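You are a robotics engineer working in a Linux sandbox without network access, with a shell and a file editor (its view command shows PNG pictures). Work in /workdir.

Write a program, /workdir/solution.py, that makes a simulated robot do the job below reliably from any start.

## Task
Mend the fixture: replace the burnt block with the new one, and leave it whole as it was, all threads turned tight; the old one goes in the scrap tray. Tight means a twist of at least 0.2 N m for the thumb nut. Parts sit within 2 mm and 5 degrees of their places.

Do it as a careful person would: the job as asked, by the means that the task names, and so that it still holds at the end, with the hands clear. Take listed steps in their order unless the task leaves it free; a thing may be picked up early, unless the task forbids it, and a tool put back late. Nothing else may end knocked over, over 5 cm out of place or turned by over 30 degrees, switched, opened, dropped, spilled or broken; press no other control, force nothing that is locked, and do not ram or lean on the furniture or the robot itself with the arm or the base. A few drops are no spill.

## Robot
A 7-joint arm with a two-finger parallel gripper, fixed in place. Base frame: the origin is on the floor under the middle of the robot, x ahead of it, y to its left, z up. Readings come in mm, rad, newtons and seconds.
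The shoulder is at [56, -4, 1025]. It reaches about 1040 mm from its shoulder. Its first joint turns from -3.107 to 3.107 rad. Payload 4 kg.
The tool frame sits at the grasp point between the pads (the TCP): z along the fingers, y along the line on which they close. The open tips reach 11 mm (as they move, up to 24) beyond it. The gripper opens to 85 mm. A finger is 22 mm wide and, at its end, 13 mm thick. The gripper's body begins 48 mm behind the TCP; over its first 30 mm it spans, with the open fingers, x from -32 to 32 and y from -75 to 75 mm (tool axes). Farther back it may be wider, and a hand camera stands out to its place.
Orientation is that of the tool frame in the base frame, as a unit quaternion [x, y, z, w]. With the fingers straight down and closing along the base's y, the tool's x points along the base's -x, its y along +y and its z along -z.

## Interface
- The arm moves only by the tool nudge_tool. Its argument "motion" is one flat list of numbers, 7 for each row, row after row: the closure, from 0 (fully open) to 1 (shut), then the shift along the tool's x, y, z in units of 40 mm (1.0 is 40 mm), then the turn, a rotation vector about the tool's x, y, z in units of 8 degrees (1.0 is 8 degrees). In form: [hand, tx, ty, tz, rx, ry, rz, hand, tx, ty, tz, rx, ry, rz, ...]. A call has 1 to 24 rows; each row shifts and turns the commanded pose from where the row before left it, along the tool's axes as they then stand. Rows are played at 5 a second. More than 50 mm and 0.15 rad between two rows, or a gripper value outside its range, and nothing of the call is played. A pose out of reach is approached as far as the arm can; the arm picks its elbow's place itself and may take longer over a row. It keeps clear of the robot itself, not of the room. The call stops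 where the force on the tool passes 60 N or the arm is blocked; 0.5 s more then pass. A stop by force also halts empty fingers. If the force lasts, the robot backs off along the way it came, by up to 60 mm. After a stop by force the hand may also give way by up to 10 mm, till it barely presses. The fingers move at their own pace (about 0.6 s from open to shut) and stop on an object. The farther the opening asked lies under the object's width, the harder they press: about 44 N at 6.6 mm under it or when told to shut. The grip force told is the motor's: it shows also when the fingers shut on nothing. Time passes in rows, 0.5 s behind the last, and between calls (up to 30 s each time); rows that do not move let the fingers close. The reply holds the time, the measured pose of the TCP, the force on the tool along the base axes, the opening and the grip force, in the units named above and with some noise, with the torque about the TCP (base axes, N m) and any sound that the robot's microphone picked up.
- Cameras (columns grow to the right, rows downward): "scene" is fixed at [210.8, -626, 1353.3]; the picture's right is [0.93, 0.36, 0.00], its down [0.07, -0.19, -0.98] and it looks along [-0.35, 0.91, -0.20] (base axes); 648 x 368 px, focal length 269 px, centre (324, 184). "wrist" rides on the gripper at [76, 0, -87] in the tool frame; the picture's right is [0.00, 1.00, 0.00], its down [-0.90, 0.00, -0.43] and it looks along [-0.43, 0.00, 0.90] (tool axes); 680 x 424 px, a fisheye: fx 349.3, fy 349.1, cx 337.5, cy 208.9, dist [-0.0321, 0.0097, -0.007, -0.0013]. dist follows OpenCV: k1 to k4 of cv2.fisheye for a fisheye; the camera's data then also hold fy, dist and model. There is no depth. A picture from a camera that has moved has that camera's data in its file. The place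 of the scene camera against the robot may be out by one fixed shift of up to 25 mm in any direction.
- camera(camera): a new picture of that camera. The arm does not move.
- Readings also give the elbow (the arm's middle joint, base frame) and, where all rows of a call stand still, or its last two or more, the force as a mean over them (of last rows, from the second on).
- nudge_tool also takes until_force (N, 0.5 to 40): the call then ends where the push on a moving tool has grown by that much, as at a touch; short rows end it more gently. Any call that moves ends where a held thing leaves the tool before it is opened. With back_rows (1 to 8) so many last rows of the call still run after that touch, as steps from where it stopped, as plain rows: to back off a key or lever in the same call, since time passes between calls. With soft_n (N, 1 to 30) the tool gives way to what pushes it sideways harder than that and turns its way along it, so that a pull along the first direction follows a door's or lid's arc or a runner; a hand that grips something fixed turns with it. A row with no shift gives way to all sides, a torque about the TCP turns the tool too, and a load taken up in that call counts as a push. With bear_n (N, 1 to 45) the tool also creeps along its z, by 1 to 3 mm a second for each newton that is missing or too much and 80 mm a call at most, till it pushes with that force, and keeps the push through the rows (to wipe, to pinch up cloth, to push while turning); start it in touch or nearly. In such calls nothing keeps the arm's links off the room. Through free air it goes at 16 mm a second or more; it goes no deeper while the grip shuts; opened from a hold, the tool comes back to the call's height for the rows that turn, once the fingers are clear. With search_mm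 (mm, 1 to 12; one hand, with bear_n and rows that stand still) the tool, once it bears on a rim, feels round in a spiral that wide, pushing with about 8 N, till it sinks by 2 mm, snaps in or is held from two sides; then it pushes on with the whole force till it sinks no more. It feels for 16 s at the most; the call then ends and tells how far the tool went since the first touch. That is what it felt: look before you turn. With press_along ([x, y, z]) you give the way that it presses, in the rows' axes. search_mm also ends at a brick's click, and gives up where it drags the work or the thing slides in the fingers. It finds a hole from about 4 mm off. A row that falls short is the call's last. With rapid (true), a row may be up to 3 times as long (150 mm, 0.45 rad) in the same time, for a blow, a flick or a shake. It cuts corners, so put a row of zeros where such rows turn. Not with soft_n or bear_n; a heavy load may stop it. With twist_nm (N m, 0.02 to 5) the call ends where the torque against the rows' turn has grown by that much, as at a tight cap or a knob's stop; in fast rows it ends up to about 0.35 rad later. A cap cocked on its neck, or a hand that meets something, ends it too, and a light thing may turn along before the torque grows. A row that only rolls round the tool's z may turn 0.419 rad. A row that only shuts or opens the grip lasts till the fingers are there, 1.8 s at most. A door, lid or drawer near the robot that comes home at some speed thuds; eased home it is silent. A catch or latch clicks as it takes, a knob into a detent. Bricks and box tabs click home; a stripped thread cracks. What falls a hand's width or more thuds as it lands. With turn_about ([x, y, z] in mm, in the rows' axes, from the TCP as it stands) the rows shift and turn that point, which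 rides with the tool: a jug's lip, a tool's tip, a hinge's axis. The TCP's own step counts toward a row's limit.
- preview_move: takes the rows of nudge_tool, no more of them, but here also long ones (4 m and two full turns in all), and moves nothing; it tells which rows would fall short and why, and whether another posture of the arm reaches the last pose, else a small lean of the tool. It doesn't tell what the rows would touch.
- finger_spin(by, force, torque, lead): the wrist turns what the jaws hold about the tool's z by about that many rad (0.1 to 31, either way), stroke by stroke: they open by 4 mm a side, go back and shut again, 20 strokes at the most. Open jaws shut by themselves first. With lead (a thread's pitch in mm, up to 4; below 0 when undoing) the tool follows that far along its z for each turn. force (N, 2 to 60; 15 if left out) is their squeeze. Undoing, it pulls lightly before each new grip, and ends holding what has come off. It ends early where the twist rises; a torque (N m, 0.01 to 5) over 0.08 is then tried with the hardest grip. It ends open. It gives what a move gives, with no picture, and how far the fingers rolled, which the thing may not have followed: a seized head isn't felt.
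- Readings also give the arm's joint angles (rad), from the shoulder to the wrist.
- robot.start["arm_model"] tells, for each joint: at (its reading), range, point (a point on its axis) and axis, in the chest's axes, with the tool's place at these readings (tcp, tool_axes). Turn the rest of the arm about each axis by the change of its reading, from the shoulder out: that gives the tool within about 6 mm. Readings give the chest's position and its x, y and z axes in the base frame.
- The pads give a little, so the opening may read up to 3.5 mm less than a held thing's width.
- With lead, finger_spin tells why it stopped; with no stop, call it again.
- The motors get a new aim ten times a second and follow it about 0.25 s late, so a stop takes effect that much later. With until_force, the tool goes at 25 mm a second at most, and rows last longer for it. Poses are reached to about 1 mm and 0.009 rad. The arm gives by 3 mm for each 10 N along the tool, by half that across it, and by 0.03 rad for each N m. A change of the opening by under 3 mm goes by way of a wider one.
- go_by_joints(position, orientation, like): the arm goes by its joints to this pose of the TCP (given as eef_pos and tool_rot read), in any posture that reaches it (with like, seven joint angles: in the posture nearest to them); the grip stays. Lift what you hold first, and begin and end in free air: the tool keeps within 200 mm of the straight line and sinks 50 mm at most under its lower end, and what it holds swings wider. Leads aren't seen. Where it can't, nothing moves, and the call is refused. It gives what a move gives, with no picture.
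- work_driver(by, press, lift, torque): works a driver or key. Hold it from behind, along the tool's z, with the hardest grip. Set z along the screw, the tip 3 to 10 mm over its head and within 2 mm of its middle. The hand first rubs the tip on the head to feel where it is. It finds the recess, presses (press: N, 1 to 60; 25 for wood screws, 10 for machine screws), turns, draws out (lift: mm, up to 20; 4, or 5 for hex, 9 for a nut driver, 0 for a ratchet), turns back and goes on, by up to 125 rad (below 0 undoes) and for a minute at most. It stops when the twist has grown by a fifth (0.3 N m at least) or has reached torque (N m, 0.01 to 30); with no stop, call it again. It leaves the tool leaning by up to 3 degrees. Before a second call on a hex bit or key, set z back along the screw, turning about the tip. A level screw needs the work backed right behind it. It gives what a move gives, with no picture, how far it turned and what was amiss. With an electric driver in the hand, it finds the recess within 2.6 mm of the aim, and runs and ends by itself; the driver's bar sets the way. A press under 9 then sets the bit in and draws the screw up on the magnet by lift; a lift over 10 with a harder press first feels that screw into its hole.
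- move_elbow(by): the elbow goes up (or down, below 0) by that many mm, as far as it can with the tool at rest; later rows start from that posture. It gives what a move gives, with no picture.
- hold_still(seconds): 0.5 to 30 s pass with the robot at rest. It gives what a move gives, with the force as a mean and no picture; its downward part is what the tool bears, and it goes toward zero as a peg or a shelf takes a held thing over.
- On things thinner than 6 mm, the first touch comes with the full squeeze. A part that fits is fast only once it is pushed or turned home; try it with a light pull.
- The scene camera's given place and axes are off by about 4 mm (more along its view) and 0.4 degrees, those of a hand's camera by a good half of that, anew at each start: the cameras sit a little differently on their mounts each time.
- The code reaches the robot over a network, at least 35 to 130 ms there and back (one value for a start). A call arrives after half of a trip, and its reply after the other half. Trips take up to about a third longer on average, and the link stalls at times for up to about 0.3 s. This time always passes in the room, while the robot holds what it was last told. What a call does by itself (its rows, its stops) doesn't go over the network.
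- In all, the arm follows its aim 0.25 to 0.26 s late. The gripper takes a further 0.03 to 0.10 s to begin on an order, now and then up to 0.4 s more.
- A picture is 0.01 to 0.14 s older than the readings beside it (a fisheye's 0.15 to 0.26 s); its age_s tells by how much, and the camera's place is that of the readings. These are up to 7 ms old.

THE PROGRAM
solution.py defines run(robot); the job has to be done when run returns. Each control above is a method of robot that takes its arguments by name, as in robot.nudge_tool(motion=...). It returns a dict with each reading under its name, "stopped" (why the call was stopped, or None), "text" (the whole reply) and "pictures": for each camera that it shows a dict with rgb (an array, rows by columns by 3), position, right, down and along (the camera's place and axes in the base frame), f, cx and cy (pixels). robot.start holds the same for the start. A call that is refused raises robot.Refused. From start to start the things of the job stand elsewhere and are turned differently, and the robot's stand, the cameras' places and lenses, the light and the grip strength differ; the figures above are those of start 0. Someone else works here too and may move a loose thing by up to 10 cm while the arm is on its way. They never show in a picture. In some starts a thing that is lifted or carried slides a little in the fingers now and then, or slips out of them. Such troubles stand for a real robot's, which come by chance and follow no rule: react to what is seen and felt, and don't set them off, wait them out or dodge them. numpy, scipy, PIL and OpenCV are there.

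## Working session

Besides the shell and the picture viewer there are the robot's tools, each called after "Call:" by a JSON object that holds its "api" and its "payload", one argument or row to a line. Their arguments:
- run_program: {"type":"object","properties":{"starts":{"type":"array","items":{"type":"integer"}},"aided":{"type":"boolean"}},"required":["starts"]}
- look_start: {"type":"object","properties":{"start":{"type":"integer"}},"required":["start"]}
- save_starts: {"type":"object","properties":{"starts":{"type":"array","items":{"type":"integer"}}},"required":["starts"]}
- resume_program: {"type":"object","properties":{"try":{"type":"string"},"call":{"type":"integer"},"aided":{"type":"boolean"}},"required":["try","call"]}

Start 0 reads:
t: 0.0
eef_pos: [457.2, 49.4, 1114.1]
tool_rot: [0.0, 1.0, 0.0, 0.0]
wrist_force: [-0.8, -0.2, 0.6]
moment: [0.03, 0.03, 0.02]
finger_gap: 85.3
grip_force: 0.1
joint angles: [-0.714, 0.576, -1.504, 1.379, 0.579, 1.695, 2.443]
elbow: [222.2, -154.5, 1380.4]
chest position: [-0.1, -0.1, 1024.8]
chest axes: [[1.0, 0.0, 0.0], [0.0, 1.0, 0.0], [0.0, 0.0, 1.0]]
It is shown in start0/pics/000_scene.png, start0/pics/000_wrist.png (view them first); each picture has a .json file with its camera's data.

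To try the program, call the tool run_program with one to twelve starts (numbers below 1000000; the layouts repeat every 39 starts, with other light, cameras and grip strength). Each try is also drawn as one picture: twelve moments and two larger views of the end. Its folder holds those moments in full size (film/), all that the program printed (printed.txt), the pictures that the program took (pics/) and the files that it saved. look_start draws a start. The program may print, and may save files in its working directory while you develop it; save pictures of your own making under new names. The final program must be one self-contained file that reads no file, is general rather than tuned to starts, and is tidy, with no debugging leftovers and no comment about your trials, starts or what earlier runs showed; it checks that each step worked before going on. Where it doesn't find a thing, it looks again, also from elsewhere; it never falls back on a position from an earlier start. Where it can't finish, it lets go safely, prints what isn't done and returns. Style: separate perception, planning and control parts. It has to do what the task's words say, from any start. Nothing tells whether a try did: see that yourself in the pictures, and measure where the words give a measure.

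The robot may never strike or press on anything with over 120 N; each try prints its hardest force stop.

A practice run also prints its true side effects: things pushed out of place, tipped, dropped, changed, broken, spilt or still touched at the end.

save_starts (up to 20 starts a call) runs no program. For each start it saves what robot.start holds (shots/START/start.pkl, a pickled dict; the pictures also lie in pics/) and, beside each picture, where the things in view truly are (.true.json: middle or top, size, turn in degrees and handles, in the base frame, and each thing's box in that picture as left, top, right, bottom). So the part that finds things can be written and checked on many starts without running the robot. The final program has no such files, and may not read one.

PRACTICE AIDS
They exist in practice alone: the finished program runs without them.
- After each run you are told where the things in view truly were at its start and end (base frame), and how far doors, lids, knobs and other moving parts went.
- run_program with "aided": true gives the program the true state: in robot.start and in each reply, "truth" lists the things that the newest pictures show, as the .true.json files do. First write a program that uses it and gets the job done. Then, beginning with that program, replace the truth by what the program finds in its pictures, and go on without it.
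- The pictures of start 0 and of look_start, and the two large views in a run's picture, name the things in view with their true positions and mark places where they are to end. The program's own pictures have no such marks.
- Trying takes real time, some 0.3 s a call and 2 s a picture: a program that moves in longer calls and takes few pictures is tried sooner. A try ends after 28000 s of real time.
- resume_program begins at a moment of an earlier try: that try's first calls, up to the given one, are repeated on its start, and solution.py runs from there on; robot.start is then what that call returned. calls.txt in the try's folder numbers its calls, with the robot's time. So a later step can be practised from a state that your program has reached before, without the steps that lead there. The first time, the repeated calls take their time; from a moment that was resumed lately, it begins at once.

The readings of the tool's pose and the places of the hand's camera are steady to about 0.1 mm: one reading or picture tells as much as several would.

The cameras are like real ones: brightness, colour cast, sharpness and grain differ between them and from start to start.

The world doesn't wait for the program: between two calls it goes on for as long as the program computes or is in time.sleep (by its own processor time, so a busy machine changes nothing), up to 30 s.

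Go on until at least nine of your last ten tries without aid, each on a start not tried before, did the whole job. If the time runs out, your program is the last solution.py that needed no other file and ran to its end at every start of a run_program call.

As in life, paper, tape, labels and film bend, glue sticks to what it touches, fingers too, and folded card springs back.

```bash
cd /workdir; ls -laR . | head -50; cat start0/pics/*.json
```

```text
.:
total 16
drwxr-xr-x  4 agent agent 4096 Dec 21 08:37 .
drwxr-xr-x 22 root  root  4096 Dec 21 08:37 ..
drwxr-xr-x  2 agent agent 4096 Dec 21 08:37 pics
drwxr-xr-x  3 agent agent 4096 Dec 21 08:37 start0

./pics:
total 8
drwxr-xr-x 2 agent agent 4096 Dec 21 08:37 .
drwxr-xr-x 4 agent agent 4096 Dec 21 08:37 ..

./start0:
total 12
drwxr-xr-x 3 agent agent 4096 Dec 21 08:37 .
drwxr-xr-x 4 agent agent 4096 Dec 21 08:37 ..
drwxr-xr-x 2 agent agent 4096 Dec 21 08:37 pics

./start0/pics:
total 632
drwxr-xr-x 2 agent agent   4096 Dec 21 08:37 .
drwxr-xr-x 3 agent agent   4096 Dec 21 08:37 ..
-rw-r--r-- 1 agent agent    194 Jan  1  1970 000_scene.json
-rw-r--r-- 1 agent agent 290350 Jan  1  1970 000_scene.png
-rw-r--r-- 1 agent agent    267 Jan  1  1970 000_wrist.json
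-rw-r--r-- 1 agent agent 338413 Jan  1  1970 000_wrist.png
{"position": [210.8, -626.0, 1353.3], "right": [0.9327, 0.3606, 0.0], "down": [0.0717, -0.1854, -0.98], "along": [-0.3534, 0.9141, -0.1988], "f": 269.2, "cx": 324.0, "cy": 184.0, "age_s": 0.082}{"position": [381.9, 49.0, 1201.4], "right": [-0.0009, 1.0, 0.0009], "down": [0.902, 0.0003, 0.4318], "along": [0.4318, 0.0012, -0.902], "f": 349.3, "cx": 337.5, "cy": 208.9, "fy": 349.1, "dist": [-0.0321, 0.0097, -0.007, -0.0013], "model": "fisheye", "age_s": 0.201}
```

View /workdir/start0/pics/000_scene.png

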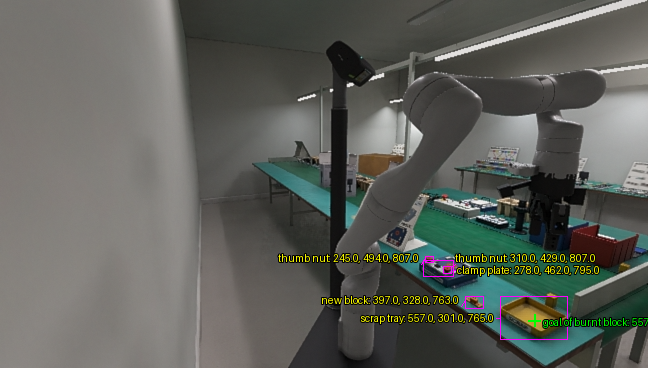

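View /workdir/start0/pics/000_wrist.png

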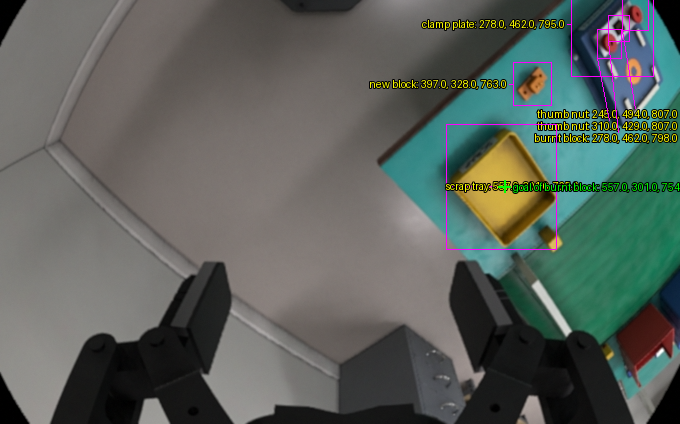

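Call:
{"api": "save_starts", "payload": {
  "starts": [0,1,2,3,4,5,6,7,8,9,10,11,12,13,14,15,16,17,18,19]
}}

```text
shots/0: start.pkl, pics/000_scene.true.json, pics/000_wrist.true.json
shots/1: start.pkl, pics/000_scene.true.json, pics/000_wrist.true.json
shots/2: start.pkl, pics/000_scene.true.json, pics/000_wrist.true.json
shots/3: start.pkl, pics/000_scene.true.json, pics/000_wrist.true.json
shots/4: start.pkl, pics/000_scene.true.json, pics/000_wrist.true.json
shots/5: start.pkl, pics/000_scene.true.json, pics/000_wrist.true.json
shots/6: start.pkl, pics/000_scene.true.json, pics/000_wrist.true.json
shots/7: start.pkl, pics/000_scene.true.json, pics/000_wrist.true.json
shots/8: start.pkl, pics/000_scene.true.json, pics/000_wrist.true.json
shots/9: start.pkl, pics/000_scene.true.json, pics/000_wrist.true.json
shots/10: start.pkl, pics/000_scene.true.json, pics/000_wrist.true.json
shots/11: start.pkl, pics/000_scene.true.json, pics/000_wrist.true.json
shots/12: start.pkl, pics/000_scene.true.json, pics/000_wrist.true.json
shots/13: start.pkl, pics/000_scene.true.json, pics/000_wrist.true.json
shots/14: start.pkl, pics/000_scene.true.json, pics/000_wrist.true.json
shots/15: start.pkl, pics/000_scene.true.json, pics/000_wrist.true.json
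shots/16: start.pkl, pics/000_scene.true.json, pics/000_wrist.true.json
shots/17: start.pkl, pics/000_scene.true.json, pics/000_wrist.true.json
shots/18: start.pkl, pics/000_scene.true.json, pics/000_wrist.true.json
shots/19: start.pkl, pics/000_scene.true.json, pics/000_wrist.true.json
```

```bash
cd /workdir; ls -R shots | head -40; cat shots/0/pics/*.true.json; nproc; free -g; python3 -V; python3 -c "import cv2, scipy, numpy; print(cv2.__version__, scipy.__version__, numpy.__version__)"; pip list 2>/dev/null
```

```text
shots:
0
1
10
11
12
13
14
15
16
17
18
19
2
3
4
5
6
7
8
9

shots/0:
pics
start.pkl

shots/0/pics:
000_scene.json
000_scene.png
000_scene.true.json
000_wrist.json
000_wrist.png
000_wrist.true.json

shots/1:
pics
start.pkl

shots/1/pics:
000_scene.json
{"time_s": 0.0, "things": [{"name": "new block", "centre": [397.0, 328.0, 763.0], "size": [52.0, 22.0, 26.0], "yaw": 139.0, "tilt": 0, "foot_top_z": [750.0, 776.0], "box": [465, 296, 483, 308]}, {"name": "clamp plate", "centre": [278.0, 462.0, 795.0], "size": [120.0, 36.0, 8.0], "yaw": -45.0, "tilt": 0, "foot_top_z": [791.0, 799.0], "box": [423, 260, 453, 276]}, {"name": "thumb nut", "centre": [245.0, 494.0, 807.0], "size": [27.0, 27.0, 17.0], "yaw": -45.0, "tilt": 0, "foot_top_z": [799.0, 816.0], "box": [425, 256, 433, 262]}, {"name": "thumb nut", "centre": [310.0, 429.0, 807.0], "size": [27.0, 27.0, 17.0], "yaw": -45.0, "tilt": 0, "foot_top_z": [799.0, 816.0], "box": [443, 266, 451, 273]}, {"name": "burnt block", "centre": [278.0, 462.0, 798.0], "size": [52.0, 22.0, 26.0], "yaw": -45.0, "tilt": 0, "foot_top_z": [785.0, 811.0]}, {"name": "scrap tray", "top": [557.0, 301.0, 754.0], "size": [114.0, 144.0], "yaw": -43.0}, {"name": "scrap tray", "centre": [557.0, 301.0, 765.0], "size": [120.0, 150.0, 30.0],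 "yaw": -43.0, "tilt": 0, "foot_top_z": [750.0, 780.0], "box": [500, 296, 567, 339]}]}{"time_s": 0.0, "things": [{"name": "new block", "centre": [397.0, 328.0, 763.0], "size": [52.0, 22.0, 26.0], "yaw": 139.0, "tilt": 0, "foot_top_z": [750.0, 776.0], "box": [513, 62, 551, 105]}, {"name": "clamp plate", "centre": [278.0, 462.0, 795.0], "size": [120.0, 36.0, 8.0], "yaw": -45.0, "tilt": 0, "foot_top_z": [791.0, 799.0], "box": [571, -26, 653, 76]}, {"name": "thumb nut", "centre": [245.0, 494.0, 807.0], "size": [27.0, 27.0, 17.0], "yaw": -45.0, "tilt": 0, "foot_top_z": [799.0, 816.0], "box": [622, -2, 648, 30]}, {"name": "thumb nut", "centre": [310.0, 429.0, 807.0], "size": [27.0, 27.0, 17.0], "yaw": -45.0, "tilt": 0, "foot_top_z": [799.0, 816.0], "box": [597, 29, 621, 58]}, {"name": "burnt block", "centre": [278.0, 462.0, 798.0], "size": [52.0, 22.0, 26.0], "yaw": -45.0, "tilt": 0, "foot_top_z": [785.0, 811.0], "box": [608, 15, 629, 41]}, {"name": "scrap tray", "top": [557.0, 301.0, 754.0], "size": [114.0, 144.0], "yaw": -43.0}, {"name": "scrap tray", "centre": [557.0, 301.0, 765.0], "size": [120.0, 150.0, 30.0], "yaw": -43.0, "tilt": 0, "foot_top_z": [750.0, 780.0], "box": [446, 124, 556, 249]}]}2
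               total        used        free      shared  buff/cache   available
Mem:               3           0           3           0           0           3
Swap:              0           0           0
Python 3.13.15
4.12.0 1.16.1 2.3.5
```

Call:
{"api": "save_starts", "payload": {
  "starts": [20,21,22,23,24,25,26,27,28,29,30,31,32,33,34,35,36,37,38]
}}

```text
shots/20: start.pkl, pics/000_scene.true.json, pics/000_wrist.true.json
shots/21: start.pkl, pics/000_scene.true.json, pics/000_wrist.true.json
shots/22: start.pkl, pics/000_scene.true.json, pics/000_wrist.true.json
shots/23: start.pkl, pics/000_scene.true.json, pics/000_wrist.true.json
shots/24: start.pkl, pics/000_scene.true.json, pics/000_wrist.true.json
shots/25: start.pkl, pics/000_scene.true.json, pics/000_wrist.true.json
shots/26: start.pkl, pics/000_scene.true.json, pics/000_wrist.true.json
shots/27: start.pkl, pics/000_scene.true.json, pics/000_wrist.true.json
shots/28: start.pkl, pics/000_scene.true.json, pics/000_wrist.true.json
shots/29: start.pkl, pics/000_scene.true.json, pics/000_wrist.true.json
shots/30: start.pkl, pics/000_scene.true.json, pics/000_wrist.true.json
shots/31: start.pkl, pics/000_scene.true.json, pics/000_wrist.true.json
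shots/32: start.pkl, pics/000_scene.true.json, pics/000_wrist.true.json
shots/33: start.pkl, pics/000_scene.true.json, pics/000_wrist.true.json
shots/34: start.pkl, pics/000_scene.true.json, pics/000_wrist.true.json
shots/35: start.pkl, pics/000_scene.true.json, pics/000_wrist.true.json
shots/36: start.pkl, pics/000_scene.true.json, pics/000_wrist.true.json
shots/37: start.pkl, pics/000_scene.true.json, pics/000_wrist.true.json
shots/38: start.pkl, pics/000_scene.true.json, pics/000_wrist.true.json
```

```bash
cd /workdir; cat > dump.py <<'E'
import pickle, json, numpy as np, glob
s=pickle.load(open('shots/0/start.pkl','rb'))
for k,v in s.items():
    if k=='pictures':
        for c,p in v.items(): print(c,{a:(b if a!='rgb' else b.shape) for a,b in p.items()})
    else: print(k,repr(v))
for i in range(39):
    try: s=pickle.load(open(f'shots/{i}/start.pkl','rb'))
    except: continue
    print('---',i,s['eef_pos'],s['tool_rot'],s.get('chest position'),{c:(p['rgb'].shape,p['position'],p['f']) for c,p in s['pictures'].items()})
    seen=set()
    for f in glob.glob(f'shots/{i}/pics/*.true.json'):
        for t in json.load(open(f))['things']:
            if 'centre' in t:
                k=(t['name'],tuple(t['centre']),tuple(t['size']),t['yaw'],tuple(t['foot_top_z']))
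                seen.add(k)
    for k in sorted(seen): print('   ',k)
E
python3 dump.py
```

```text
stopped None
text 't: 0.0\neef_pos: [457.2, 49.4, 1114.1]\ntool_rot: [0.0, 1.0, 0.0, 0.0]\nwrist_force: [-0.8, -0.2, 0.6]\nmoment: [0.03, 0.03, 0.02]\nfinger_gap: 85.3\ngrip_force: 0.1\njoint angles: [-0.714, 0.576, -1.504, 1.379, 0.579, 1.695, 2.443]\nelbow: [222.2, -154.5, 1380.4]\nchest position: [-0.1, -0.1, 1024.8]\nchest axes: [[1.0, 0.0, 0.0], [0.0, 1.0, 0.0], [0.0, 0.0, 1.0]]'
t 0.0
eef_pos [457.2, 49.4, 1114.1]
tool_rot [0.0, 1.0, 0.0, 0.0]
wrist_force [-0.8, -0.2, 0.6]
moment [0.03, 0.03, 0.02]
finger_gap 85.3
grip_force 0.1
joint angles [-0.714, 0.576, -1.504, 1.379, 0.579, 1.695, 2.443]
elbow [222.2, -154.5, 1380.4]
chest position [-0.1, -0.1, 1024.8]
chest axes [[1.0, 0.0, 0.0], [0.0, 1.0, 0.0], [0.0, 0.0, 1.0]]
scene {'position': array([ 210.8, -626. , 1353.3]), 'right': array([0.9327, 0.3606, 0.    ]), 'down': array([ 0.0717, -0.1854, -0.98  ]), 'along': array([-0.3534,  0.9141, -0.1988]), 'f': 269.2, 'cx': 324.0, 'cy': 184.0, 'age_s': 0.082, 'rgb': (368, 648, 3)}
wrist {'position': array([ 381.9,   49. , 1201.4]), 'right': array([-9.e-04,  1.e+00,  9.e-04]), 'down': array([9.020e-01, 3.000e-04, 4.318e-01]), 'along': array([ 0.4318,  0.0012, -0.902 ]), 'f': 349.3, 'cx': 337.5, 'cy': 208.9, 'fy': 349.1, 'dist': array([-0.0321,  0.0097, -0.007 , -0.0013]), 'model': 'fisheye', 'age_s': 0.201, 'rgb': (424, 680, 3)}
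arm_model {'at': [-0.71297, 0.57596, -1.5043, 1.37951, 0.57997, 1.69437, 2.44364], 'range': [[-3.05433, 3.05433], [-2.19911, 2.19911], [-3.05433, 3.05433], [0.03491, 2.53073], [-3.05433, 3.05433], [-2.04204, 2.04204], [-3.05433, 3.05433]], 'point': [[60.0, 0.0, -128.4], [56.5, -4.1, 0.0], [139.0, -83.8, 176.4], [221.9, -155.0, 356.3], [376.7, -18.3, 385.6], [457.1, 49.3, 398.7], [457.1, 49.5, 231.3]], 'axis': [[0.0, 0.0, 1.0], [0.6541, 0.7564, 0.0], [-0.412, 0.3563, -0.8386], [-0.5894, 0.5977, 0.5435], [-0.7606, -0.6373, -0.1239], [-0.6423, 0.7665, -0.0004], [-0.0007, -0.0001, 1.0]], 'slides': [False, False, False, False, False, False, False], 'tcp': [457.2, 49.5, 89.2], 'tool_axes': [[-1.0, 0.0004, -0.0007], [0.0004, 1.0, 0.0001], [0.0007, 0.0001, -1.0]]}
--- 0 [457.2, 49.4, 1114.1] [0.0, 1.0, 0.0, 0.0] [-0.1, -0.1, 1024.8] {'scene': ((368, 648, 3), array([ 210.8, -626. , 1353.3]), 269.2), 'wrist': ((424, 680, 3), array([ 381.9,   49. , 1201.4]), 349.3)}
    ('burnt block', (278.0, 462.0, 798.0), (52.0, 22.0, 26.0), -45.0, (785.0, 811.0))
    ('clamp plate', (278.0, 462.0, 795.0), (120.0, 36.0, 8.0), -45.0, (791.0, 799.0))
    ('new block', (397.0, 328.0, 763.0), (52.0, 22.0, 26.0), 139.0, (750.0, 776.0))
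    ('scrap tray', (557.0, 301.0, 765.0), (120.0, 150.0, 30.0), -43.0, (750.0, 780.0))
    ('thumb nut', (245.0, 494.0, 807.0), (27.0, 27.0, 17.0), -45.0, (799.0, 816.0))
    ('thumb nut', (310.0, 429.0, 807.0), (27.0, 27.0, 17.0), -45.0, (799.0, 816.0))
--- 1 [-56.6, 417.2, 1109.8] [0.0, 1.0, 0.0, 0.0] [-0.2, -0.1, 1024.7] {'scene': ((368, 648, 3), array([ 397.1,  632.2, 1339.6]), 197.3), 'wrist': ((424, 680, 3), array([-132.6,  417.6, 1197.2]), 349.3)}
    ('burnt block', (207.0, 532.0, 798.0), (52.0, 22.0, 26.0), -45.0, (785.0, 811.0))
    ('clamp plate', (207.0, 532.0, 795.0), (120.0, 36.0, 8.0), -45.0, (791.0, 799.0))
    ('new block', (384.0, 529.0, 763.0), (52.0, 22.0, 26.0), -113.0, (750.0, 776.0))
    ('thumb nut', (175.0, 565.0, 807.0), (27.0, 27.0, 17.0), -45.0, (799.0, 816.0))
    ('thumb nut', (240.0, 500.0, 807.0), (27.0, 27.0, 17.0), -45.0, (799.0, 816.0))
--- 2 [115.4, 358.2, 1097.2] [0.0, 1.0, 0.0, 0.0] [0.1, 0.0, 1024.9] {'scene': ((368, 648, 3), array([ 394.3,  651.4, 1493. ]), 225.2), 'wrist': ((424, 680, 3), array([  39.5,  358.6, 1184.3]), 349.3)}
    ('burnt block', (313.0, 568.0, 798.0), (52.0, 22.0, 26.0), -45.0, (785.0, 811.0))
    ('clamp plate', (313.0, 568.0, 795.0), (120.0, 36.0, 8.0), -45.0, (791.0, 799.0))
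    ('new block', (365.0, 453.0, 763.0), (52.0, 22.0, 26.0), 145.0, (750.0, 776.0))
    ('thumb nut', (281.0, 600.0, 807.0), (27.0, 27.0, 17.0), -45.0, (799.0, 816.0))
    ('thumb nut', (346.0, 535.0, 807.0), (27.0, 27.0, 17.0), -45.0, (799.0, 816.0))
--- 3 [415.6, 197.0, 1104.5] [0.0, 1.0, 0.0, 0.0] [0.0, 0.0, 1024.9] {'scene': ((368, 648, 3), array([ 228.6,  634.1, 1339.5]), 273.1), 'wrist': ((424, 680, 3), array([ 339.8,  196. , 1191.7]), 349.3)}
    ('burnt block', (313.0, 497.0, 798.0), (52.0, 22.0, 26.0), -45.0, (785.0, 811.0))
    ('clamp plate', (313.0, 497.0, 795.0), (120.0, 36.0, 8.0), -45.0, (791.0, 799.0))
    ('new block', (500.0, 404.0, 763.0), (52.0, 22.0, 26.0), -20.0, (750.0, 776.0))
    ('scrap tray', (633.0, 339.0, 765.0), (120.0, 150.0, 30.0), -33.0, (750.0, 780.0))
    ('thumb nut', (281.0, 530.0, 807.0), (27.0, 27.0, 17.0), -45.0, (799.0, 816.0))
    ('thumb nut', (346.0, 465.0, 807.0), (27.0, 27.0, 17.0), -45.0, (799.0, 816.0))
--- 4 [449.9, 176.7, 1093.6] [0.0, 1.0, 0.0, 0.0] [-0.1, -0.0, 1024.8] {'scene': ((368, 648, 3), array([ 395. , -486.5, 1496.6]), 239.0), 'wrist': ((424, 680, 3), array([ 374.4,  177.3, 1180.7]), 349.3)}
    ('burnt block', (278.0, 532.0, 798.0), (52.0, 22.0, 26.0), -45.0, (785.0, 811.0))
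    ('clamp plate', (278.0, 532.0, 795.0), (120.0, 36.0, 8.0), -45.0, (791.0, 799.0))
    ('new block', (383.0, 442.0, 763.0), (52.0, 22.0, 26.0), -27.0, (750.0, 776.0))
    ('scrap tray', (531.0, 333.0, 765.0), (120.0, 150.0, 30.0), -29.0, (750.0, 780.0))
    ('thumb nut', (245.0, 565.0, 807.0), (27.0, 27.0, 17.0), -45.0, (799.0, 816.0))
    ('thumb nut', (310.0, 500.0, 807.0), (27.0, 27.0, 17.0), -45.0, (799.0, 816.0))
--- 5 [318.9, 335.0, 1053.8] [0.0, 1.0, 0.0, 0.0] [-0.0, -0.1, 1024.9] {'scene': ((368, 648, 3), array([  50.8,  497.9, 1492.4]), 229.2), 'wrist': ((424, 680, 3), array([ 243.9,  335. , 1141. ]), 349.3)}
    ('burnt block', (278.0, 603.0, 798.0), (52.0, 22.0, 26.0), -45.0, (785.0, 811.0))
    ('clamp plate', (278.0, 603.0, 795.0), (120.0, 36.0, 8.0), -45.0, (791.0, 799.0))
    ('new block', (448.0, 596.0, 763.0), (52.0, 22.0, 26.0), -71.0, (750.0, 776.0))
    ('scrap tray', (568.0, 490.0, 765.0), (120.0, 150.0, 30.0), -61.0, (750.0, 780.0))
    ('thumb nut', (245.0, 636.0, 807.0), (27.0, 27.0, 17.0), -45.0, (799.0, 816.0))
    ('thumb nut', (310.0, 571.0, 807.0), (27.0, 27.0, 17.0), -45.0, (799.0, 816.0))
--- 6 [333.7, 300.8, 1056.2] [0.0, 1.0, 0.0, 0.0] [0.2, -0.1, 1024.8] {'scene': ((368, 648, 3), array([  51.6,  640. , 1494.4]), 246.8), 'wrist': ((424, 680, 3), array([ 258.1,  301.2, 1143.2]), 349.3)}
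    ('burnt block', (136.0, 603.0, 798.0), (52.0, 22.0, 26.0), -45.0, (785.0, 811.0))
    ('clamp plate', (136.0, 603.0, 795.0), (120.0, 36.0, 8.0), -45.0, (791.0, 799.0))
    ('new block', (214.0, 492.0, 763.0), (52.0, 22.0, 26.0), 145.0, (750.0, 776.0))
    ('scrap tray', (373.0, 469.0, 765.0), (120.0, 150.0, 30.0), -56.0, (750.0, 780.0))
    ('thumb nut', (104.0, 636.0, 807.0), (27.0, 27.0, 17.0), -45.0, (799.0, 816.0))
    ('thumb nut', (169.0, 571.0, 807.0), (27.0, 27.0, 17.0), -45.0, (799.0, 816.0))
--- 7 [272.0, 370.6, 1047.3] [0.0, 1.0, 0.0, 0.0] [-0.1, -0.2, 1024.7] {'scene': ((368, 648, 3), array([  53.5,  653.5, 1492.8]), 257.5), 'wrist': ((424, 680, 3), array([ 195.9,  371.6, 1134.1]), 349.3)}
    ('burnt block', (243.0, 568.0, 798.0), (52.0, 22.0, 26.0), -45.0, (785.0, 811.0))
    ('clamp plate', (243.0, 568.0, 795.0), (120.0, 36.0, 8.0), -45.0, (791.0, 799.0))
    ('new block', (437.0, 519.0, 763.0), (52.0, 22.0, 26.0), 58.0, (750.0, 776.0))
    ('scrap tray', (497.0, 381.0, 765.0), (120.0, 150.0, 30.0), -42.0, (750.0, 780.0))
    ('thumb nut', (210.0, 600.0, 807.0), (27.0, 27.0, 17.0), -45.0, (799.0, 816.0))
    ('thumb nut', (275.0, 535.0, 807.0), (27.0, 27.0, 17.0), -45.0, (799.0, 816.0))
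--- 8 [339.1, 310.7, 1103.5] [0.0, 1.0, 0.0, 0.0] [-0.1, 0.1, 1024.8] {'scene': ((368, 648, 3), array([ 212.1, -476. , 1351.7]), 273.3), 'wrist': ((424, 680, 3), array([ 263.5,  310. , 1190.7]), 349.3)}
    ('burnt block', (278.0, 603.0, 798.0), (52.0, 22.0, 26.0), -45.0, (785.0, 811.0))
    ('clamp plate', (278.0, 603.0, 795.0), (120.0, 36.0, 8.0), -45.0, (791.0, 799.0))
    ('new block', (478.0, 590.0, 763.0), (52.0, 22.0, 26.0), -61.0, (750.0, 776.0))
    ('scrap tray', (568.0, 430.0, 765.0), (120.0, 150.0, 30.0), -27.0, (750.0, 780.0))
    ('thumb nut', (245.0, 636.0, 807.0), (27.0, 27.0, 17.0), -45.0, (799.0, 816.0))
    ('thumb nut', (310.0, 571.0, 807.0), (27.0, 27.0, 17.0), -45.0, (799.0, 816.0))
--- 9 [338.9, 310.6, 1078.9] [0.0, 1.0, 0.0, 0.0] [0.0, 0.1, 1024.9] {'scene': ((368, 648, 3), array([  65.4,  642.4, 1498.8]), 298.2), 'wrist': ((424, 680, 3), array([ 262.6,  311. , 1166. ]), 349.3)}
    ('burnt block', (278.0, 462.0, 798.0), (52.0, 22.0, 26.0), -45.0, (785.0, 811.0))
    ('clamp plate', (278.0, 462.0, 795.0), (120.0, 36.0, 8.0), -45.0, (791.0, 799.0))
    ('new block', (382.0, 349.0, 763.0), (52.0, 22.0, 26.0), -154.0, (750.0, 776.0))
    ('scrap tray', (514.0, 322.0, 765.0), (120.0, 150.0, 30.0), -34.0, (750.0, 780.0))
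    ('thumb nut', (245.0, 494.0, 807.0), (27.0, 27.0, 17.0), -45.0, (799.0, 816.0))
    ('thumb nut', (310.0, 429.0, 807.0), (27.0, 27.0, 17.0), -45.0, (799.0, 816.0))
--- 10 [76.5, 368.1, 1087.8] [0.0, 1.0, 0.0, 0.0] [0.2, -0.0, 1024.7] {'scene': ((368, 648, 3), array([ 385.6, -628.7, 1513.2]), 265.7), 'wrist': ((424, 680, 3), array([5.0000e-01, 3.6780e+02, 1.1748e+03]), 349.3)}
    ('burnt block', (243.0, 639.0, 798.0), (52.0, 22.0, 26.0), -45.0, (785.0, 811.0))
    ('clamp plate', (243.0, 639.0, 795.0), (120.0, 36.0, 8.0), -45.0, (791.0, 799.0))
    ('new block', (370.0, 539.0, 763.0), (52.0, 22.0, 26.0), 18.0, (750.0, 776.0))
    ('thumb nut', (210.0, 671.0, 807.0), (27.0, 27.0, 17.0), -45.0, (799.0, 816.0))
    ('thumb nut', (275.0, 606.0, 807.0), (27.0, 27.0, 17.0), -45.0, (799.0, 816.0))
--- 11 [164.9, 338.1, 1096.6] [0.0, 1.0, 0.0, 0.0] [0.0, 0.1, 1024.6] {'scene': ((368, 648, 3), array([ 232.7, -478.8, 1509.8]), 263.3), 'wrist': ((424, 680, 3), array([  89. ,  337.6, 1183.9]), 349.3)}
    ('burnt block', (243.0, 639.0, 798.0), (52.0, 22.0, 26.0), -45.0, (785.0, 811.0))
    ('clamp plate', (243.0, 639.0, 795.0), (120.0, 36.0, 8.0), -45.0, (791.0, 799.0))
    ('new block', (413.0, 580.0, 763.0), (52.0, 22.0, 26.0), -36.0, (750.0, 776.0))
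    ('thumb nut', (210.0, 671.0, 807.0), (27.0, 27.0, 17.0), -45.0, (799.0, 816.0))
    ('thumb nut', (275.0, 606.0, 807.0), (27.0, 27.0, 17.0), -45.0, (799.0, 816.0))
--- 12 [245.1, 285.3, 1120.5] [0.0, 1.0, 0.0, 0.0] [-0.1, -0.1, 1024.9] {'scene': ((368, 648, 3), array([ 385.5, -484.7, 1343. ]), 264.3), 'wrist': ((424, 680, 3), array([ 169.6,  284.9, 1207.6]), 349.3)}
    ('burnt block', (101.0, 568.0, 798.0), (52.0, 22.0, 26.0), -45.0, (785.0, 811.0))
    ('clamp plate', (101.0, 568.0, 795.0), (120.0, 36.0, 8.0), -45.0, (791.0, 799.0))
    ('new block', (124.0, 476.0, 763.0), (52.0, 22.0, 26.0), -60.0, (750.0, 776.0))
    ('scrap tray', (301.0, 443.0, 765.0), (120.0, 150.0, 30.0), -132.0, (750.0, 780.0))
    ('thumb nut', (69.0, 600.0, 807.0), (27.0, 27.0, 17.0), -45.0, (799.0, 816.0))
    ('thumb nut', (134.0, 535.0, 807.0), (27.0, 27.0, 17.0), -45.0, (799.0, 816.0))
--- 13 [334.4, 298.6, 1076.1] [0.0, 1.0, 0.0, 0.0] [0.0, -0.2, 1024.8] {'scene': ((368, 648, 3), array([  65.5,  508.8, 1339.2]), 197.3), 'wrist': ((424, 680, 3), array([ 259.2,  298.8, 1163.2]), 349.3)}
    ('burnt block', (207.0, 603.0, 798.0), (52.0, 22.0, 26.0), -45.0, (785.0, 811.0))
    ('clamp plate', (207.0, 603.0, 795.0), (120.0, 36.0, 8.0), -45.0, (791.0, 799.0))
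    ('new block', (423.0, 532.0, 763.0), (52.0, 22.0, 26.0), -146.0, (750.0, 776.0))
    ('scrap tray', (491.0, 432.0, 765.0), (120.0, 150.0, 30.0), -67.0, (750.0, 780.0))
    ('thumb nut', (175.0, 636.0, 807.0), (27.0, 27.0, 17.0), -45.0, (799.0, 816.0))
    ('thumb nut', (240.0, 571.0, 807.0), (27.0, 27.0, 17.0), -45.0, (799.0, 816.0))
--- 14 [462.2, 138.8, 1011.5] [0.0, 1.0, 0.001, 0.001] [-0.3, -0.2, 1024.7] {'scene': ((368, 648, 3), array([ 241.1, -635.2, 1353.8]), 223.0), 'wrist': ((424, 680, 3), array([ 386. ,  138.4, 1098.4]), 349.3)}
    ('burnt block', (278.0, 462.0, 798.0), (52.0, 22.0, 26.0), -45.0, (785.0, 811.0))
    ('clamp plate', (278.0, 462.0, 795.0), (120.0, 36.0, 8.0), -45.0, (791.0, 799.0))
    ('new block', (367.0, 337.0, 763.0), (52.0, 22.0, 26.0), -48.0, (750.0, 776.0))
    ('scrap tray', (503.0, 427.0, 765.0), (120.0, 150.0, 30.0), -48.0, (750.0, 780.0))
    ('thumb nut', (245.0, 494.0, 807.0), (27.0, 27.0, 17.0), -45.0, (799.0, 816.0))
    ('thumb nut', (310.0, 429.0, 807.0), (27.0, 27.0, 17.0), -45.0, (799.0, 816.0))
--- 15 [483.1, 249.1, 1042.9] [0.0, 1.0, 0.0, 0.0] [0.1, -0.1, 1025.0] {'scene': ((368, 648, 3), array([ 410.9, -626.2, 1356.8]), 245.5), 'wrist': ((424, 680, 3), array([ 407.9,  249.1, 1129.9]), 349.3)}
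    ('burnt block', (243.0, 497.0, 798.0), (52.0, 22.0, 26.0), -45.0, (785.0, 811.0))
    ('clamp plate', (243.0, 497.0, 795.0), (120.0, 36.0, 8.0), -45.0, (791.0, 799.0))
    ('new block', (399.0, 420.0, 763.0), (52.0, 22.0, 26.0), -21.0, (750.0, 776.0))
    ('scrap tray', (497.0, 313.0, 765.0), (120.0, 150.0, 30.0), 119.0, (750.0, 780.0))
    ('thumb nut', (210.0, 530.0, 807.0), (27.0, 27.0, 17.0), -45.0, (799.0, 816.0))
    ('thumb nut', (275.0, 465.0, 807.0), (27.0, 27.0, 17.0), -45.0, (799.0, 816.0))
--- 16 [201.3, 413.4, 1012.8] [0.0, 1.0, 0.0, 0.0] [-0.0, 0.3, 1024.7] {'scene': ((368, 648, 3), array([ 409.7, -631.7, 1342.4]), 293.1), 'wrist': ((424, 680, 3), array([ 126.1,  413.8, 1100. ]), 349.3)}
    ('burnt block', (207.0, 532.0, 798.0), (52.0, 22.0, 26.0), -45.0, (785.0, 811.0))
    ('clamp plate', (207.0, 532.0, 795.0), (120.0, 36.0, 8.0), -45.0, (791.0, 799.0))
    ('new block', (373.0, 497.0, 763.0), (52.0, 22.0, 26.0), 13.0, (750.0, 776.0))
    ('scrap tray', (481.0, 400.0, 765.0), (120.0, 150.0, 30.0), -42.0, (750.0, 780.0))
    ('thumb nut', (175.0, 565.0, 807.0), (27.0, 27.0, 17.0), -45.0, (799.0, 816.0))
    ('thumb nut', (240.0, 500.0, 807.0), (27.0, 27.0, 17.0), -45.0, (799.0, 816.0))
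--- 17 [253.1, 383.8, 1068.6] [0.0, 1.0, 0.0, 0.0] [0.0, -0.0, 1024.9] {'scene': ((368, 648, 3), array([ 399.3,  640.3, 1334.2]), 222.3), 'wrist': ((424, 680, 3), array([ 177.1,  384.1, 1155.5]), 349.3)}
    ('burnt block', (136.0, 532.0, 798.0), (52.0, 22.0, 26.0), -45.0, (785.0, 811.0))
    ('clamp plate', (136.0, 532.0, 795.0), (120.0, 36.0, 8.0), -45.0, (791.0, 799.0))
    ('new block', (209.0, 429.0, 763.0), (52.0, 22.0, 26.0), 167.0, (750.0, 776.0))
    ('scrap tray', (444.0, 380.0, 765.0), (120.0, 150.0, 30.0), -48.0, (750.0, 780.0))
    ('thumb nut', (104.0, 565.0, 807.0), (27.0, 27.0, 17.0), -45.0, (799.0, 816.0))
    ('thumb nut', (169.0, 500.0, 807.0), (27.0, 27.0, 17.0), -45.0, (799.0, 816.0))
--- 18 [-46.7, 451.0, 1039.4] [0.0, 1.0, 0.0, 0.0] [-0.1, 0.1, 1024.8] {'scene': ((368, 648, 3), array([ 389.5,  638.2, 1337.7]), 264.6), 'wrist': ((424, 680, 3), array([-122.8,  450.3, 1126.9]), 349.3)}
    ('burnt block', (207.0, 462.0, 798.0), (52.0, 22.0, 26.0), -45.0, (785.0, 811.0))
    ('clamp plate', (207.0, 462.0, 795.0), (120.0, 36.0, 8.0), -45.0, (791.0, 799.0))
    ('leaflet', (-50.0, 834.0, 883.0), (420.0, 193.0, 265.0), -36.0, (750.0, 1015.0))
    ('new block', (302.0, 305.0, 763.0), (52.0, 22.0, 26.0), 156.0, (750.0, 776.0))
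    ('thumb nut', (175.0, 494.0, 807.0), (27.0, 27.0, 17.0), -45.0, (799.0, 816.0))
    ('thumb nut', (240.0, 429.0, 807.0), (27.0, 27.0, 17.0), -45.0, (799.0, 816.0))
--- 19 [296.3, 328.4, 1026.5] [0.0, 1.0, 0.0, 0.0] [0.2, -0.1, 1024.8] {'scene': ((368, 648, 3), array([ 391.1,  644.6, 1334.5]), 295.5), 'wrist': ((424, 680, 3), array([ 220.7,  329.1, 1113.7]), 349.3)}
    ('burnt block', (172.0, 497.0, 798.0), (52.0, 22.0, 26.0), -45.0, (785.0, 811.0))
    ('clamp plate', (172.0, 497.0, 795.0), (120.0, 36.0, 8.0), -45.0, (791.0, 799.0))
    ('new block', (368.0, 447.0, 763.0), (52.0, 22.0, 26.0), 60.0, (750.0, 776.0))
    ('scrap tray', (445.0, 321.0, 765.0), (120.0, 150.0, 30.0), -73.0, (750.0, 780.0))
    ('thumb nut', (139.0, 530.0, 807.0), (27.0, 27.0, 17.0), -45.0, (799.0, 816.0))
    ('thumb nut', (204.0, 465.0, 807.0), (27.0, 27.0, 17.0), -45.0, (799.0, 816.0))
--- 20 [514.6, 174.5, 1090.7] [0.0, 1.0, 0.0, 0.0] [0.1, 0.1, 1024.8] {'scene': ((368, 648, 3), array([ 219.2, -477.1, 1345.8]), 225.7), 'wrist': ((424, 680, 3), array([ 439.5,  174.8, 1177.9]), 349.3)}
    ('burnt block', (243.0, 639.0, 798.0), (52.0, 22.0, 26.0), -45.0, (785.0, 811.0))
    ('clamp plate', (243.0, 639.0, 795.0), (120.0, 36.0, 8.0), -45.0, (791.0, 799.0))
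    ('new block', (387.0, 590.0, 763.0), (52.0, 22.0, 26.0), 138.0, (750.0, 776.0))
    ('thumb nut', (210.0, 671.0, 807.0), (27.0, 27.0, 17.0), -45.0, (799.0, 816.0))
    ('thumb nut', (275.0, 606.0, 807.0), (27.0, 27.0, 17.0), -45.0, (799.0, 816.0))
--- 21 [110.2, 446.6, 1030.9] [0.0, 1.0, 0.0, 0.0] [0.0, 0.2, 1024.7] {'scene': ((368, 648, 3), array([ 403.5, -476.7, 1347. ]), 294.8), 'wrist': ((424, 680, 3), array([  34.2,  447.1, 1118.2]), 349.3)}
    ('burnt block', (207.0, 532.0, 798.0), (52.0, 22.0, 26.0), -45.0, (785.0, 811.0))
    ('clamp plate', (207.0, 532.0, 795.0), (120.0, 36.0, 8.0), -45.0, (791.0, 799.0))
    ('new block', (356.0, 401.0, 763.0), (52.0, 22.0, 26.0), -137.0, (750.0, 776.0))
    ('thumb nut', (175.0, 565.0, 807.0), (27.0, 27.0, 17.0), -45.0, (799.0, 816.0))
    ('thumb nut', (240.0, 500.0, 807.0), (27.0, 27.0, 17.0), -45.0, (799.0, 816.0))
--- 22 [434.5, 150.5, 1036.6] [0.0, 1.0, 0.0, 0.0] [-0.1, 0.1, 1024.8] {'scene': ((368, 648, 3), array([ 224.1,  489.6, 1334.8]), 197.3), 'wrist': ((424, 680, 3), array([ 358.3,  150.9, 1123.7]), 349.3)}
    ('burnt block', (207.0, 603.0, 798.0), (52.0, 22.0, 26.0), -45.0, (785.0, 811.0))
    ('clamp plate', (207.0, 603.0, 795.0), (120.0, 36.0, 8.0), -45.0, (791.0, 799.0))
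    ('new block', (345.0, 552.0, 763.0), (52.0, 22.0, 26.0), -151.0, (750.0, 776.0))
    ('scrap tray', (479.0, 450.0, 765.0), (120.0, 150.0, 30.0), -29.0, (750.0, 780.0))
    ('thumb nut', (175.0, 636.0, 807.0), (27.0, 27.0, 17.0), -45.0, (799.0, 816.0))
    ('thumb nut', (240.0, 571.0, 807.0), (27.0, 27.0, 17.0), -45.0, (799.0, 816.0))
--- 23 [201.8, 413.0, 1048.3] [0.0, 1.0, 0.0, 0.0] [0.1, 0.0, 1024.6] {'scene': ((368, 648, 3), array([ 396.6,  640.2, 1334.5]), 220.2), 'wrist': ((424, 680, 3), array([ 126.6,  413.3, 1135.3]), 349.3)}
    ('burnt block', (278.0, 532.0, 798.0), (52.0, 22.0, 26.0), -45.0, (785.0, 811.0))
    ('clamp plate', (278.0, 532.0, 795.0), (120.0, 36.0, 8.0), -45.0, (791.0, 799.0))
    ('new block', (399.0, 444.0, 763.0), (52.0, 22.0, 26.0), -84.0, (750.0, 776.0))
    ('scrap tray', (538.0, 413.0, 765.0), (120.0, 150.0, 30.0), -38.0, (750.0, 780.0))
    ('thumb nut', (245.0, 565.0, 807.0), (27.0, 27.0, 17.0), -45.0, (799.0, 816.0))
    ('thumb nut', (310.0, 500.0, 807.0), (27.0, 27.0, 17.0), -45.0, (799.0, 816.0))
--- 24 [325.3, 320.6, 1097.7] [0.0, 1.0, 0.0, 0.0] [-0.1, 0.1, 1024.7] {'scene': ((368, 648, 3), array([ 412.3, -477.2, 1354.5]), 237.3), 'wrist': ((424, 680, 3), array([ 250. ,  320.9, 1184.9]), 349.3)}
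    ('burnt block', (278.0, 532.0, 798.0), (52.0, 22.0, 26.0), -45.0, (785.0, 811.0))
    ('clamp plate', (278.0, 532.0, 795.0), (120.0, 36.0, 8.0), -45.0, (791.0, 799.0))
    ('new block', (398.0, 446.0, 763.0), (52.0, 22.0, 26.0), 108.0, (750.0, 776.0))
    ('scrap tray', (520.0, 349.0, 765.0), (120.0, 150.0, 30.0), -58.0, (750.0, 780.0))
    ('thumb nut', (245.0, 565.0, 807.0), (27.0, 27.0, 17.0), -45.0, (799.0, 816.0))
    ('thumb nut', (310.0, 500.0, 807.0), (27.0, 27.0, 17.0), -45.0, (799.0, 816.0))
--- 25 [421.5, 196.9, 1092.6] [0.0, 1.0, 0.0, 0.0] [-0.3, 0.1, 1024.8] {'scene': ((368, 648, 3), array([ 237. , -487.7, 1342.8]), 265.6), 'wrist': ((424, 680, 3), array([ 345.1,  196.8, 1179.7]), 349.3)}
    ('burnt block', (278.0, 462.0, 798.0), (52.0, 22.0, 26.0), -45.0, (785.0, 811.0))
    ('clamp plate', (278.0, 462.0, 795.0), (120.0, 36.0, 8.0), -45.0, (791.0, 799.0))
    ('new block', (354.0, 332.0, 763.0), (52.0, 22.0, 26.0), 124.0, (750.0, 776.0))
    ('scrap tray', (494.0, 357.0, 765.0), (120.0, 150.0, 30.0), 125.0, (750.0, 780.0))
    ('thumb nut', (245.0, 494.0, 807.0), (27.0, 27.0, 17.0), -45.0, (799.0, 816.0))
    ('thumb nut', (310.0, 429.0, 807.0), (27.0, 27.0, 17.0), -45.0, (799.0, 816.0))
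--- 26 [461.6, 333.7, 1029.5] [0.0, 1.0, 0.001, 0.0] [-0.0, -0.1, 1024.8] {'scene': ((368, 648, 3), array([ 227. , -630.5, 1342.4]), 303.4), 'wrist': ((424, 680, 3), array([ 386. ,  334.2, 1116.6]), 349.3)}
    ('burnt block', (207.0, 532.0, 798.0), (52.0, 22.0, 26.0), -45.0, (785.0, 811.0))
    ('clamp plate', (207.0, 532.0, 795.0), (120.0, 36.0, 8.0), -45.0, (791.0, 799.0))
    ('new block', (342.0, 454.0, 763.0), (52.0, 22.0, 26.0), 114.0, (750.0, 776.0))
    ('scrap tray', (466.0, 323.0, 765.0), (120.0, 150.0, 30.0), -44.0, (750.0, 780.0))
    ('thumb nut', (175.0, 565.0, 807.0), (27.0, 27.0, 17.0), -45.0, (799.0, 816.0))
    ('thumb nut', (240.0, 500.0, 807.0), (27.0, 27.0, 17.0), -45.0, (799.0, 816.0))
--- 27 [-113.9, 358.8, 1048.9] [0.0, 1.0, 0.0, 0.0] [-0.1, 0.1, 1024.8] {'scene': ((368, 648, 3), array([  45.7,  638.5, 1335.3]), 233.4), 'wrist': ((424, 680, 3), array([-189.4,  359.4, 1136.4]), 349.3)}
    ('burnt block', (207.0, 532.0, 798.0), (52.0, 22.0, 26.0), -45.0, (785.0, 811.0))
    ('clamp plate', (207.0, 532.0, 795.0), (120.0, 36.0, 8.0), -45.0, (791.0, 799.0))
    ('new block', (296.0, 445.0, 763.0), (52.0, 22.0, 26.0), 22.0, (750.0, 776.0))
    ('thumb nut', (175.0, 565.0, 807.0), (27.0, 27.0, 17.0), -45.0, (799.0, 816.0))
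    ('thumb nut', (240.0, 500.0, 807.0), (27.0, 27.0, 17.0), -45.0, (799.0, 816.0))
--- 28 [420.5, 186.1, 1035.1] [0.0, 1.0, 0.0, 0.0] [-0.1, -0.2, 1024.8] {'scene': ((368, 648, 3), array([ 235.7,  642.2, 1339. ]), 220.6), 'wrist': ((424, 680, 3), array([ 345.1,  185.3, 1122.3]), 349.3)}
    ('burnt block', (278.0, 532.0, 798.0), (52.0, 22.0, 26.0), -45.0, (785.0, 811.0))
    ('clamp plate', (278.0, 532.0, 795.0), (120.0, 36.0, 8.0), -45.0, (791.0, 799.0))
    ('new block', (473.0, 544.0, 763.0), (52.0, 22.0, 26.0), -155.0, (750.0, 776.0))
    ('scrap tray', (511.0, 412.0, 765.0), (120.0, 150.0, 30.0), -56.0, (750.0, 780.0))
    ('thumb nut', (245.0, 565.0, 807.0), (27.0, 27.0, 17.0), -45.0, (799.0, 816.0))
    ('thumb nut', (310.0, 500.0, 807.0), (27.0, 27.0, 17.0), -45.0, (799.0, 816.0))
--- 29 [454.1, 71.2, 1091.3] [0.0, 1.0, 0.0, 0.0] [-0.1, -0.0, 1024.7] {'scene': ((368, 648, 3), array([ 236. ,  639.3, 1340.7]), 213.2), 'wrist': ((424, 680, 3), array([ 378.5,   71.8, 1178.6]), 349.3)}
    ('burnt block', (243.0, 426.0, 798.0), (52.0, 22.0, 26.0), -45.0, (785.0, 811.0))
    ('clamp plate', (243.0, 426.0, 795.0), (120.0, 36.0, 8.0), -45.0, (791.0, 799.0))
    ('new block', (404.0, 386.0, 763.0), (52.0, 22.0, 26.0), -160.0, (750.0, 776.0))
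    ('scrap tray', (509.0, 227.0, 765.0), (120.0, 150.0, 30.0), -53.0, (750.0, 780.0))
    ('thumb nut', (210.0, 459.0, 807.0), (27.0, 27.0, 17.0), -45.0, (799.0, 816.0))
    ('thumb nut', (275.0, 394.0, 807.0), (27.0, 27.0, 17.0), -45.0, (799.0, 816.0))
--- 30 [-74.9, 368.9, 1111.8] [0.0, 1.0, 0.0, 0.0] [-0.2, 0.1, 1024.9] {'scene': ((368, 648, 3), array([ 212.2, -479. , 1504.9]), 301.9), 'wrist': ((424, 680, 3), array([-149.9,  368.3, 1199. ]), 349.3)}
    ('clamp plate', (207.0, 603.0, 795.0), (120.0, 36.0, 8.0), -45.0, (791.0, 799.0))
    ('new block', (318.0, 508.0, 763.0), (52.0, 22.0, 26.0), -122.0, (750.0, 776.0))
    ('thumb nut', (175.0, 636.0, 807.0), (27.0, 27.0, 17.0), -45.0, (799.0, 816.0))
    ('thumb nut', (240.0, 571.0, 807.0), (27.0, 27.0, 17.0), -45.0, (799.0, 816.0))
--- 31 [335.4, 314.6, 1088.2] [0.0, 1.0, 0.0, 0.0] [-0.2, -0.0, 1024.8] {'scene': ((368, 648, 3), array([ 224.3,  490.8, 1334.3]), 202.6), 'wrist': ((424, 680, 3), array([ 259.7,  313.9, 1175.4]), 349.3)}
    ('burnt block', (243.0, 639.0, 798.0), (52.0, 22.0, 26.0), -45.0, (785.0, 811.0))
    ('clamp plate', (243.0, 639.0, 795.0), (120.0, 36.0, 8.0), -45.0, (791.0, 799.0))
    ('new block', (315.0, 522.0, 763.0), (52.0, 22.0, 26.0), -52.0, (750.0, 776.0))
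    ('scrap tray', (492.0, 552.0, 765.0), (120.0, 150.0, 30.0), -47.0, (750.0, 780.0))
    ('thumb nut', (210.0, 671.0, 807.0), (27.0, 27.0, 17.0), -45.0, (799.0, 816.0))
    ('thumb nut', (275.0, 606.0, 807.0), (27.0, 27.0, 17.0), -45.0, (799.0, 816.0))
--- 32 [-41.0, 374.1, 1071.2] [0.0, 1.0, 0.0, 0.0] [-0.1, 0.1, 1024.7] {'scene': ((368, 648, 3), array([ 386.8,  649.8, 1495.8]), 248.9), 'wrist': ((424, 680, 3), array([-116.4,  374.5, 1158.6]), 349.3)}
    ('burnt block', (136.0, 603.0, 798.0), (52.0, 22.0, 26.0), -45.0, (785.0, 811.0))
    ('clamp plate', (136.0, 603.0, 795.0), (120.0, 36.0, 8.0), -45.0, (791.0, 799.0))
    ('new block', (105.0, 768.0, 763.0), (52.0, 22.0, 26.0), -94.0, (750.0, 776.0))
    ('thumb nut', (104.0, 636.0, 807.0), (27.0, 27.0, 17.0), -45.0, (799.0, 816.0))
    ('thumb nut', (169.0, 571.0, 807.0), (27.0, 27.0, 17.0), -45.0, (799.0, 816.0))
--- 33 [525.1, 140.0, 1087.3] [0.0, 1.0, 0.0, 0.0] [0.1, 0.1, 1025.0] {'scene': ((368, 648, 3), array([ 408.4, -625.1, 1357.3]), 270.0), 'wrist': ((424, 680, 3), array([ 449. ,  140.4, 1174.5]), 349.3)}
    ('burnt block', (313.0, 568.0, 798.0), (52.0, 22.0, 26.0), -45.0, (785.0, 811.0))
    ('clamp plate', (313.0, 568.0, 795.0), (120.0, 36.0, 8.0), -45.0, (791.0, 799.0))
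    ('new block', (477.0, 487.0, 763.0), (52.0, 22.0, 26.0), 35.0, (750.0, 776.0))
    ('scrap tray', (582.0, 377.0, 765.0), (120.0, 150.0, 30.0), -26.0, (750.0, 780.0))
    ('thumb nut', (281.0, 600.0, 807.0), (27.0, 27.0, 17.0), -45.0, (799.0, 816.0))
    ('thumb nut', (346.0, 535.0, 807.0), (27.0, 27.0, 17.0), -45.0, (799.0, 816.0))
--- 34 [394.3, 236.2, 1112.1] [0.0, 1.0, 0.0, 0.0] [0.1, 0.1, 1024.9] {'scene': ((368, 648, 3), array([ 235. ,  496.6, 1497.3]), 220.9), 'wrist': ((424, 680, 3), array([ 319.3,  236.7, 1199.2]), 349.3)}
    ('burnt block', (278.0, 603.0, 798.0), (52.0, 22.0, 26.0), -45.0, (785.0, 811.0))
    ('clamp plate', (278.0, 603.0, 795.0), (120.0, 36.0, 8.0), -45.0, (791.0, 799.0))
    ('new block', (397.0, 510.0, 763.0), (52.0, 22.0, 26.0), 107.0, (750.0, 776.0))
    ('scrap tray', (543.0, 419.0, 765.0), (120.0, 150.0, 30.0), -57.0, (750.0, 780.0))
    ('thumb nut', (245.0, 636.0, 807.0), (27.0, 27.0, 17.0), -45.0, (799.0, 816.0))
    ('thumb nut', (310.0, 571.0, 807.0), (27.0, 27.0, 17.0), -45.0, (799.0, 816.0))
--- 35 [165.5, 420.9, 1063.5] [0.0, 1.0, 0.0, 0.0] [-0.1, -0.1, 1024.8] {'scene': ((368, 648, 3), array([ 395.2, -481.1, 1501. ]), 240.6), 'wrist': ((424, 680, 3), array([  89.3,  420.2, 1150.7]), 349.3)}
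    ('burnt block', (278.0, 462.0, 798.0), (52.0, 22.0, 26.0), -45.0, (785.0, 811.0))
    ('clamp plate', (278.0, 462.0, 795.0), (120.0, 36.0, 8.0), -45.0, (791.0, 799.0))
    ('leaflet', (70.0, 788.0, 883.0), (420.0, 193.0, 265.0), -32.0, (750.0, 1015.0))
    ('new block', (439.0, 417.0, 763.0), (52.0, 22.0, 26.0), -139.0, (750.0, 776.0))
    ('thumb nut', (245.0, 494.0, 807.0), (27.0, 27.0, 17.0), -45.0, (799.0, 816.0))
    ('thumb nut', (310.0, 429.0, 807.0), (27.0, 27.0, 17.0), -45.0, (799.0, 816.0))
--- 36 [472.1, 269.1, 1054.7] [0.0, 1.0, 0.0, 0.0] [0.0, 0.1, 1024.9] {'scene': ((368, 648, 3), array([ 399.4,  490.7, 1334.1]), 235.2), 'wrist': ((424, 680, 3), array([ 396.3,  268.4, 1141.9]), 349.3)}
    ('burnt block', (136.0, 603.0, 798.0), (52.0, 22.0, 26.0), -45.0, (785.0, 811.0))
    ('clamp plate', (136.0, 603.0, 795.0), (120.0, 36.0, 8.0), -45.0, (791.0, 799.0))
    ('new block', (248.0, 480.0, 763.0), (52.0, 22.0, 26.0), 94.0, (750.0, 776.0))
    ('scrap tray', (354.0, 545.0, 765.0), (120.0, 150.0, 30.0), -48.0, (750.0, 780.0))
    ('thumb nut', (104.0, 636.0, 807.0), (27.0, 27.0, 17.0), -45.0, (799.0, 816.0))
    ('thumb nut', (169.0, 571.0, 807.0), (27.0, 27.0, 17.0), -45.0, (799.0, 816.0))
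--- 37 [315.5, 297.3, 1053.6] [0.0, 1.0, 0.0, 0.0] [0.1, 0.0, 1024.9] {'scene': ((368, 648, 3), array([  57.8,  501.4, 1493.5]), 262.1), 'wrist': ((424, 680, 3), array([ 240.3,  297.2, 1140.8]), 349.3)}
    ('burnt block', (101.0, 568.0, 798.0), (52.0, 22.0, 26.0), -45.0, (785.0, 811.0))
    ('clamp plate', (101.0, 568.0, 795.0), (120.0, 36.0, 8.0), -45.0, (791.0, 799.0))
    ('new block', (274.0, 518.0, 763.0), (52.0, 22.0, 26.0), 110.0, (750.0, 776.0))
    ('scrap tray', (353.0, 364.0, 765.0), (120.0, 150.0, 30.0), -36.0, (750.0, 780.0))
    ('thumb nut', (69.0, 600.0, 807.0), (27.0, 27.0, 17.0), -45.0, (799.0, 816.0))
    ('thumb nut', (134.0, 535.0, 807.0), (27.0, 27.0, 17.0), -45.0, (799.0, 816.0))
--- 38 [470.1, 272.5, 1046.3] [0.0, 1.0, 0.0, 0.0] [0.1, 0.0, 1024.9] {'scene': ((368, 648, 3), array([ 223.3,  643.8, 1493.3]), 229.3), 'wrist': ((424, 680, 3), array([ 394.1,  272.9, 1133.4]), 349.3)}
    ('burnt block', (207.0, 603.0, 798.0), (52.0, 22.0, 26.0), -45.0, (785.0, 811.0))
    ('clamp plate', (207.0, 603.0, 795.0), (120.0, 36.0, 8.0), -45.0, (791.0, 799.0))
    ('new block', (422.0, 548.0, 763.0), (52.0, 22.0, 26.0), 140.0, (750.0, 776.0))
    ('scrap tray', (507.0, 452.0, 765.0), (120.0, 150.0, 30.0), -35.0, (750.0, 780.0))
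    ('thumb nut', (175.0, 636.0, 807.0), (27.0, 27.0, 17.0), -45.0, (799.0, 816.0))
    ('thumb nut', (240.0, 571.0, 807.0), (27.0, 27.0, 17.0), -45.0, (799.0, 816.0))
```

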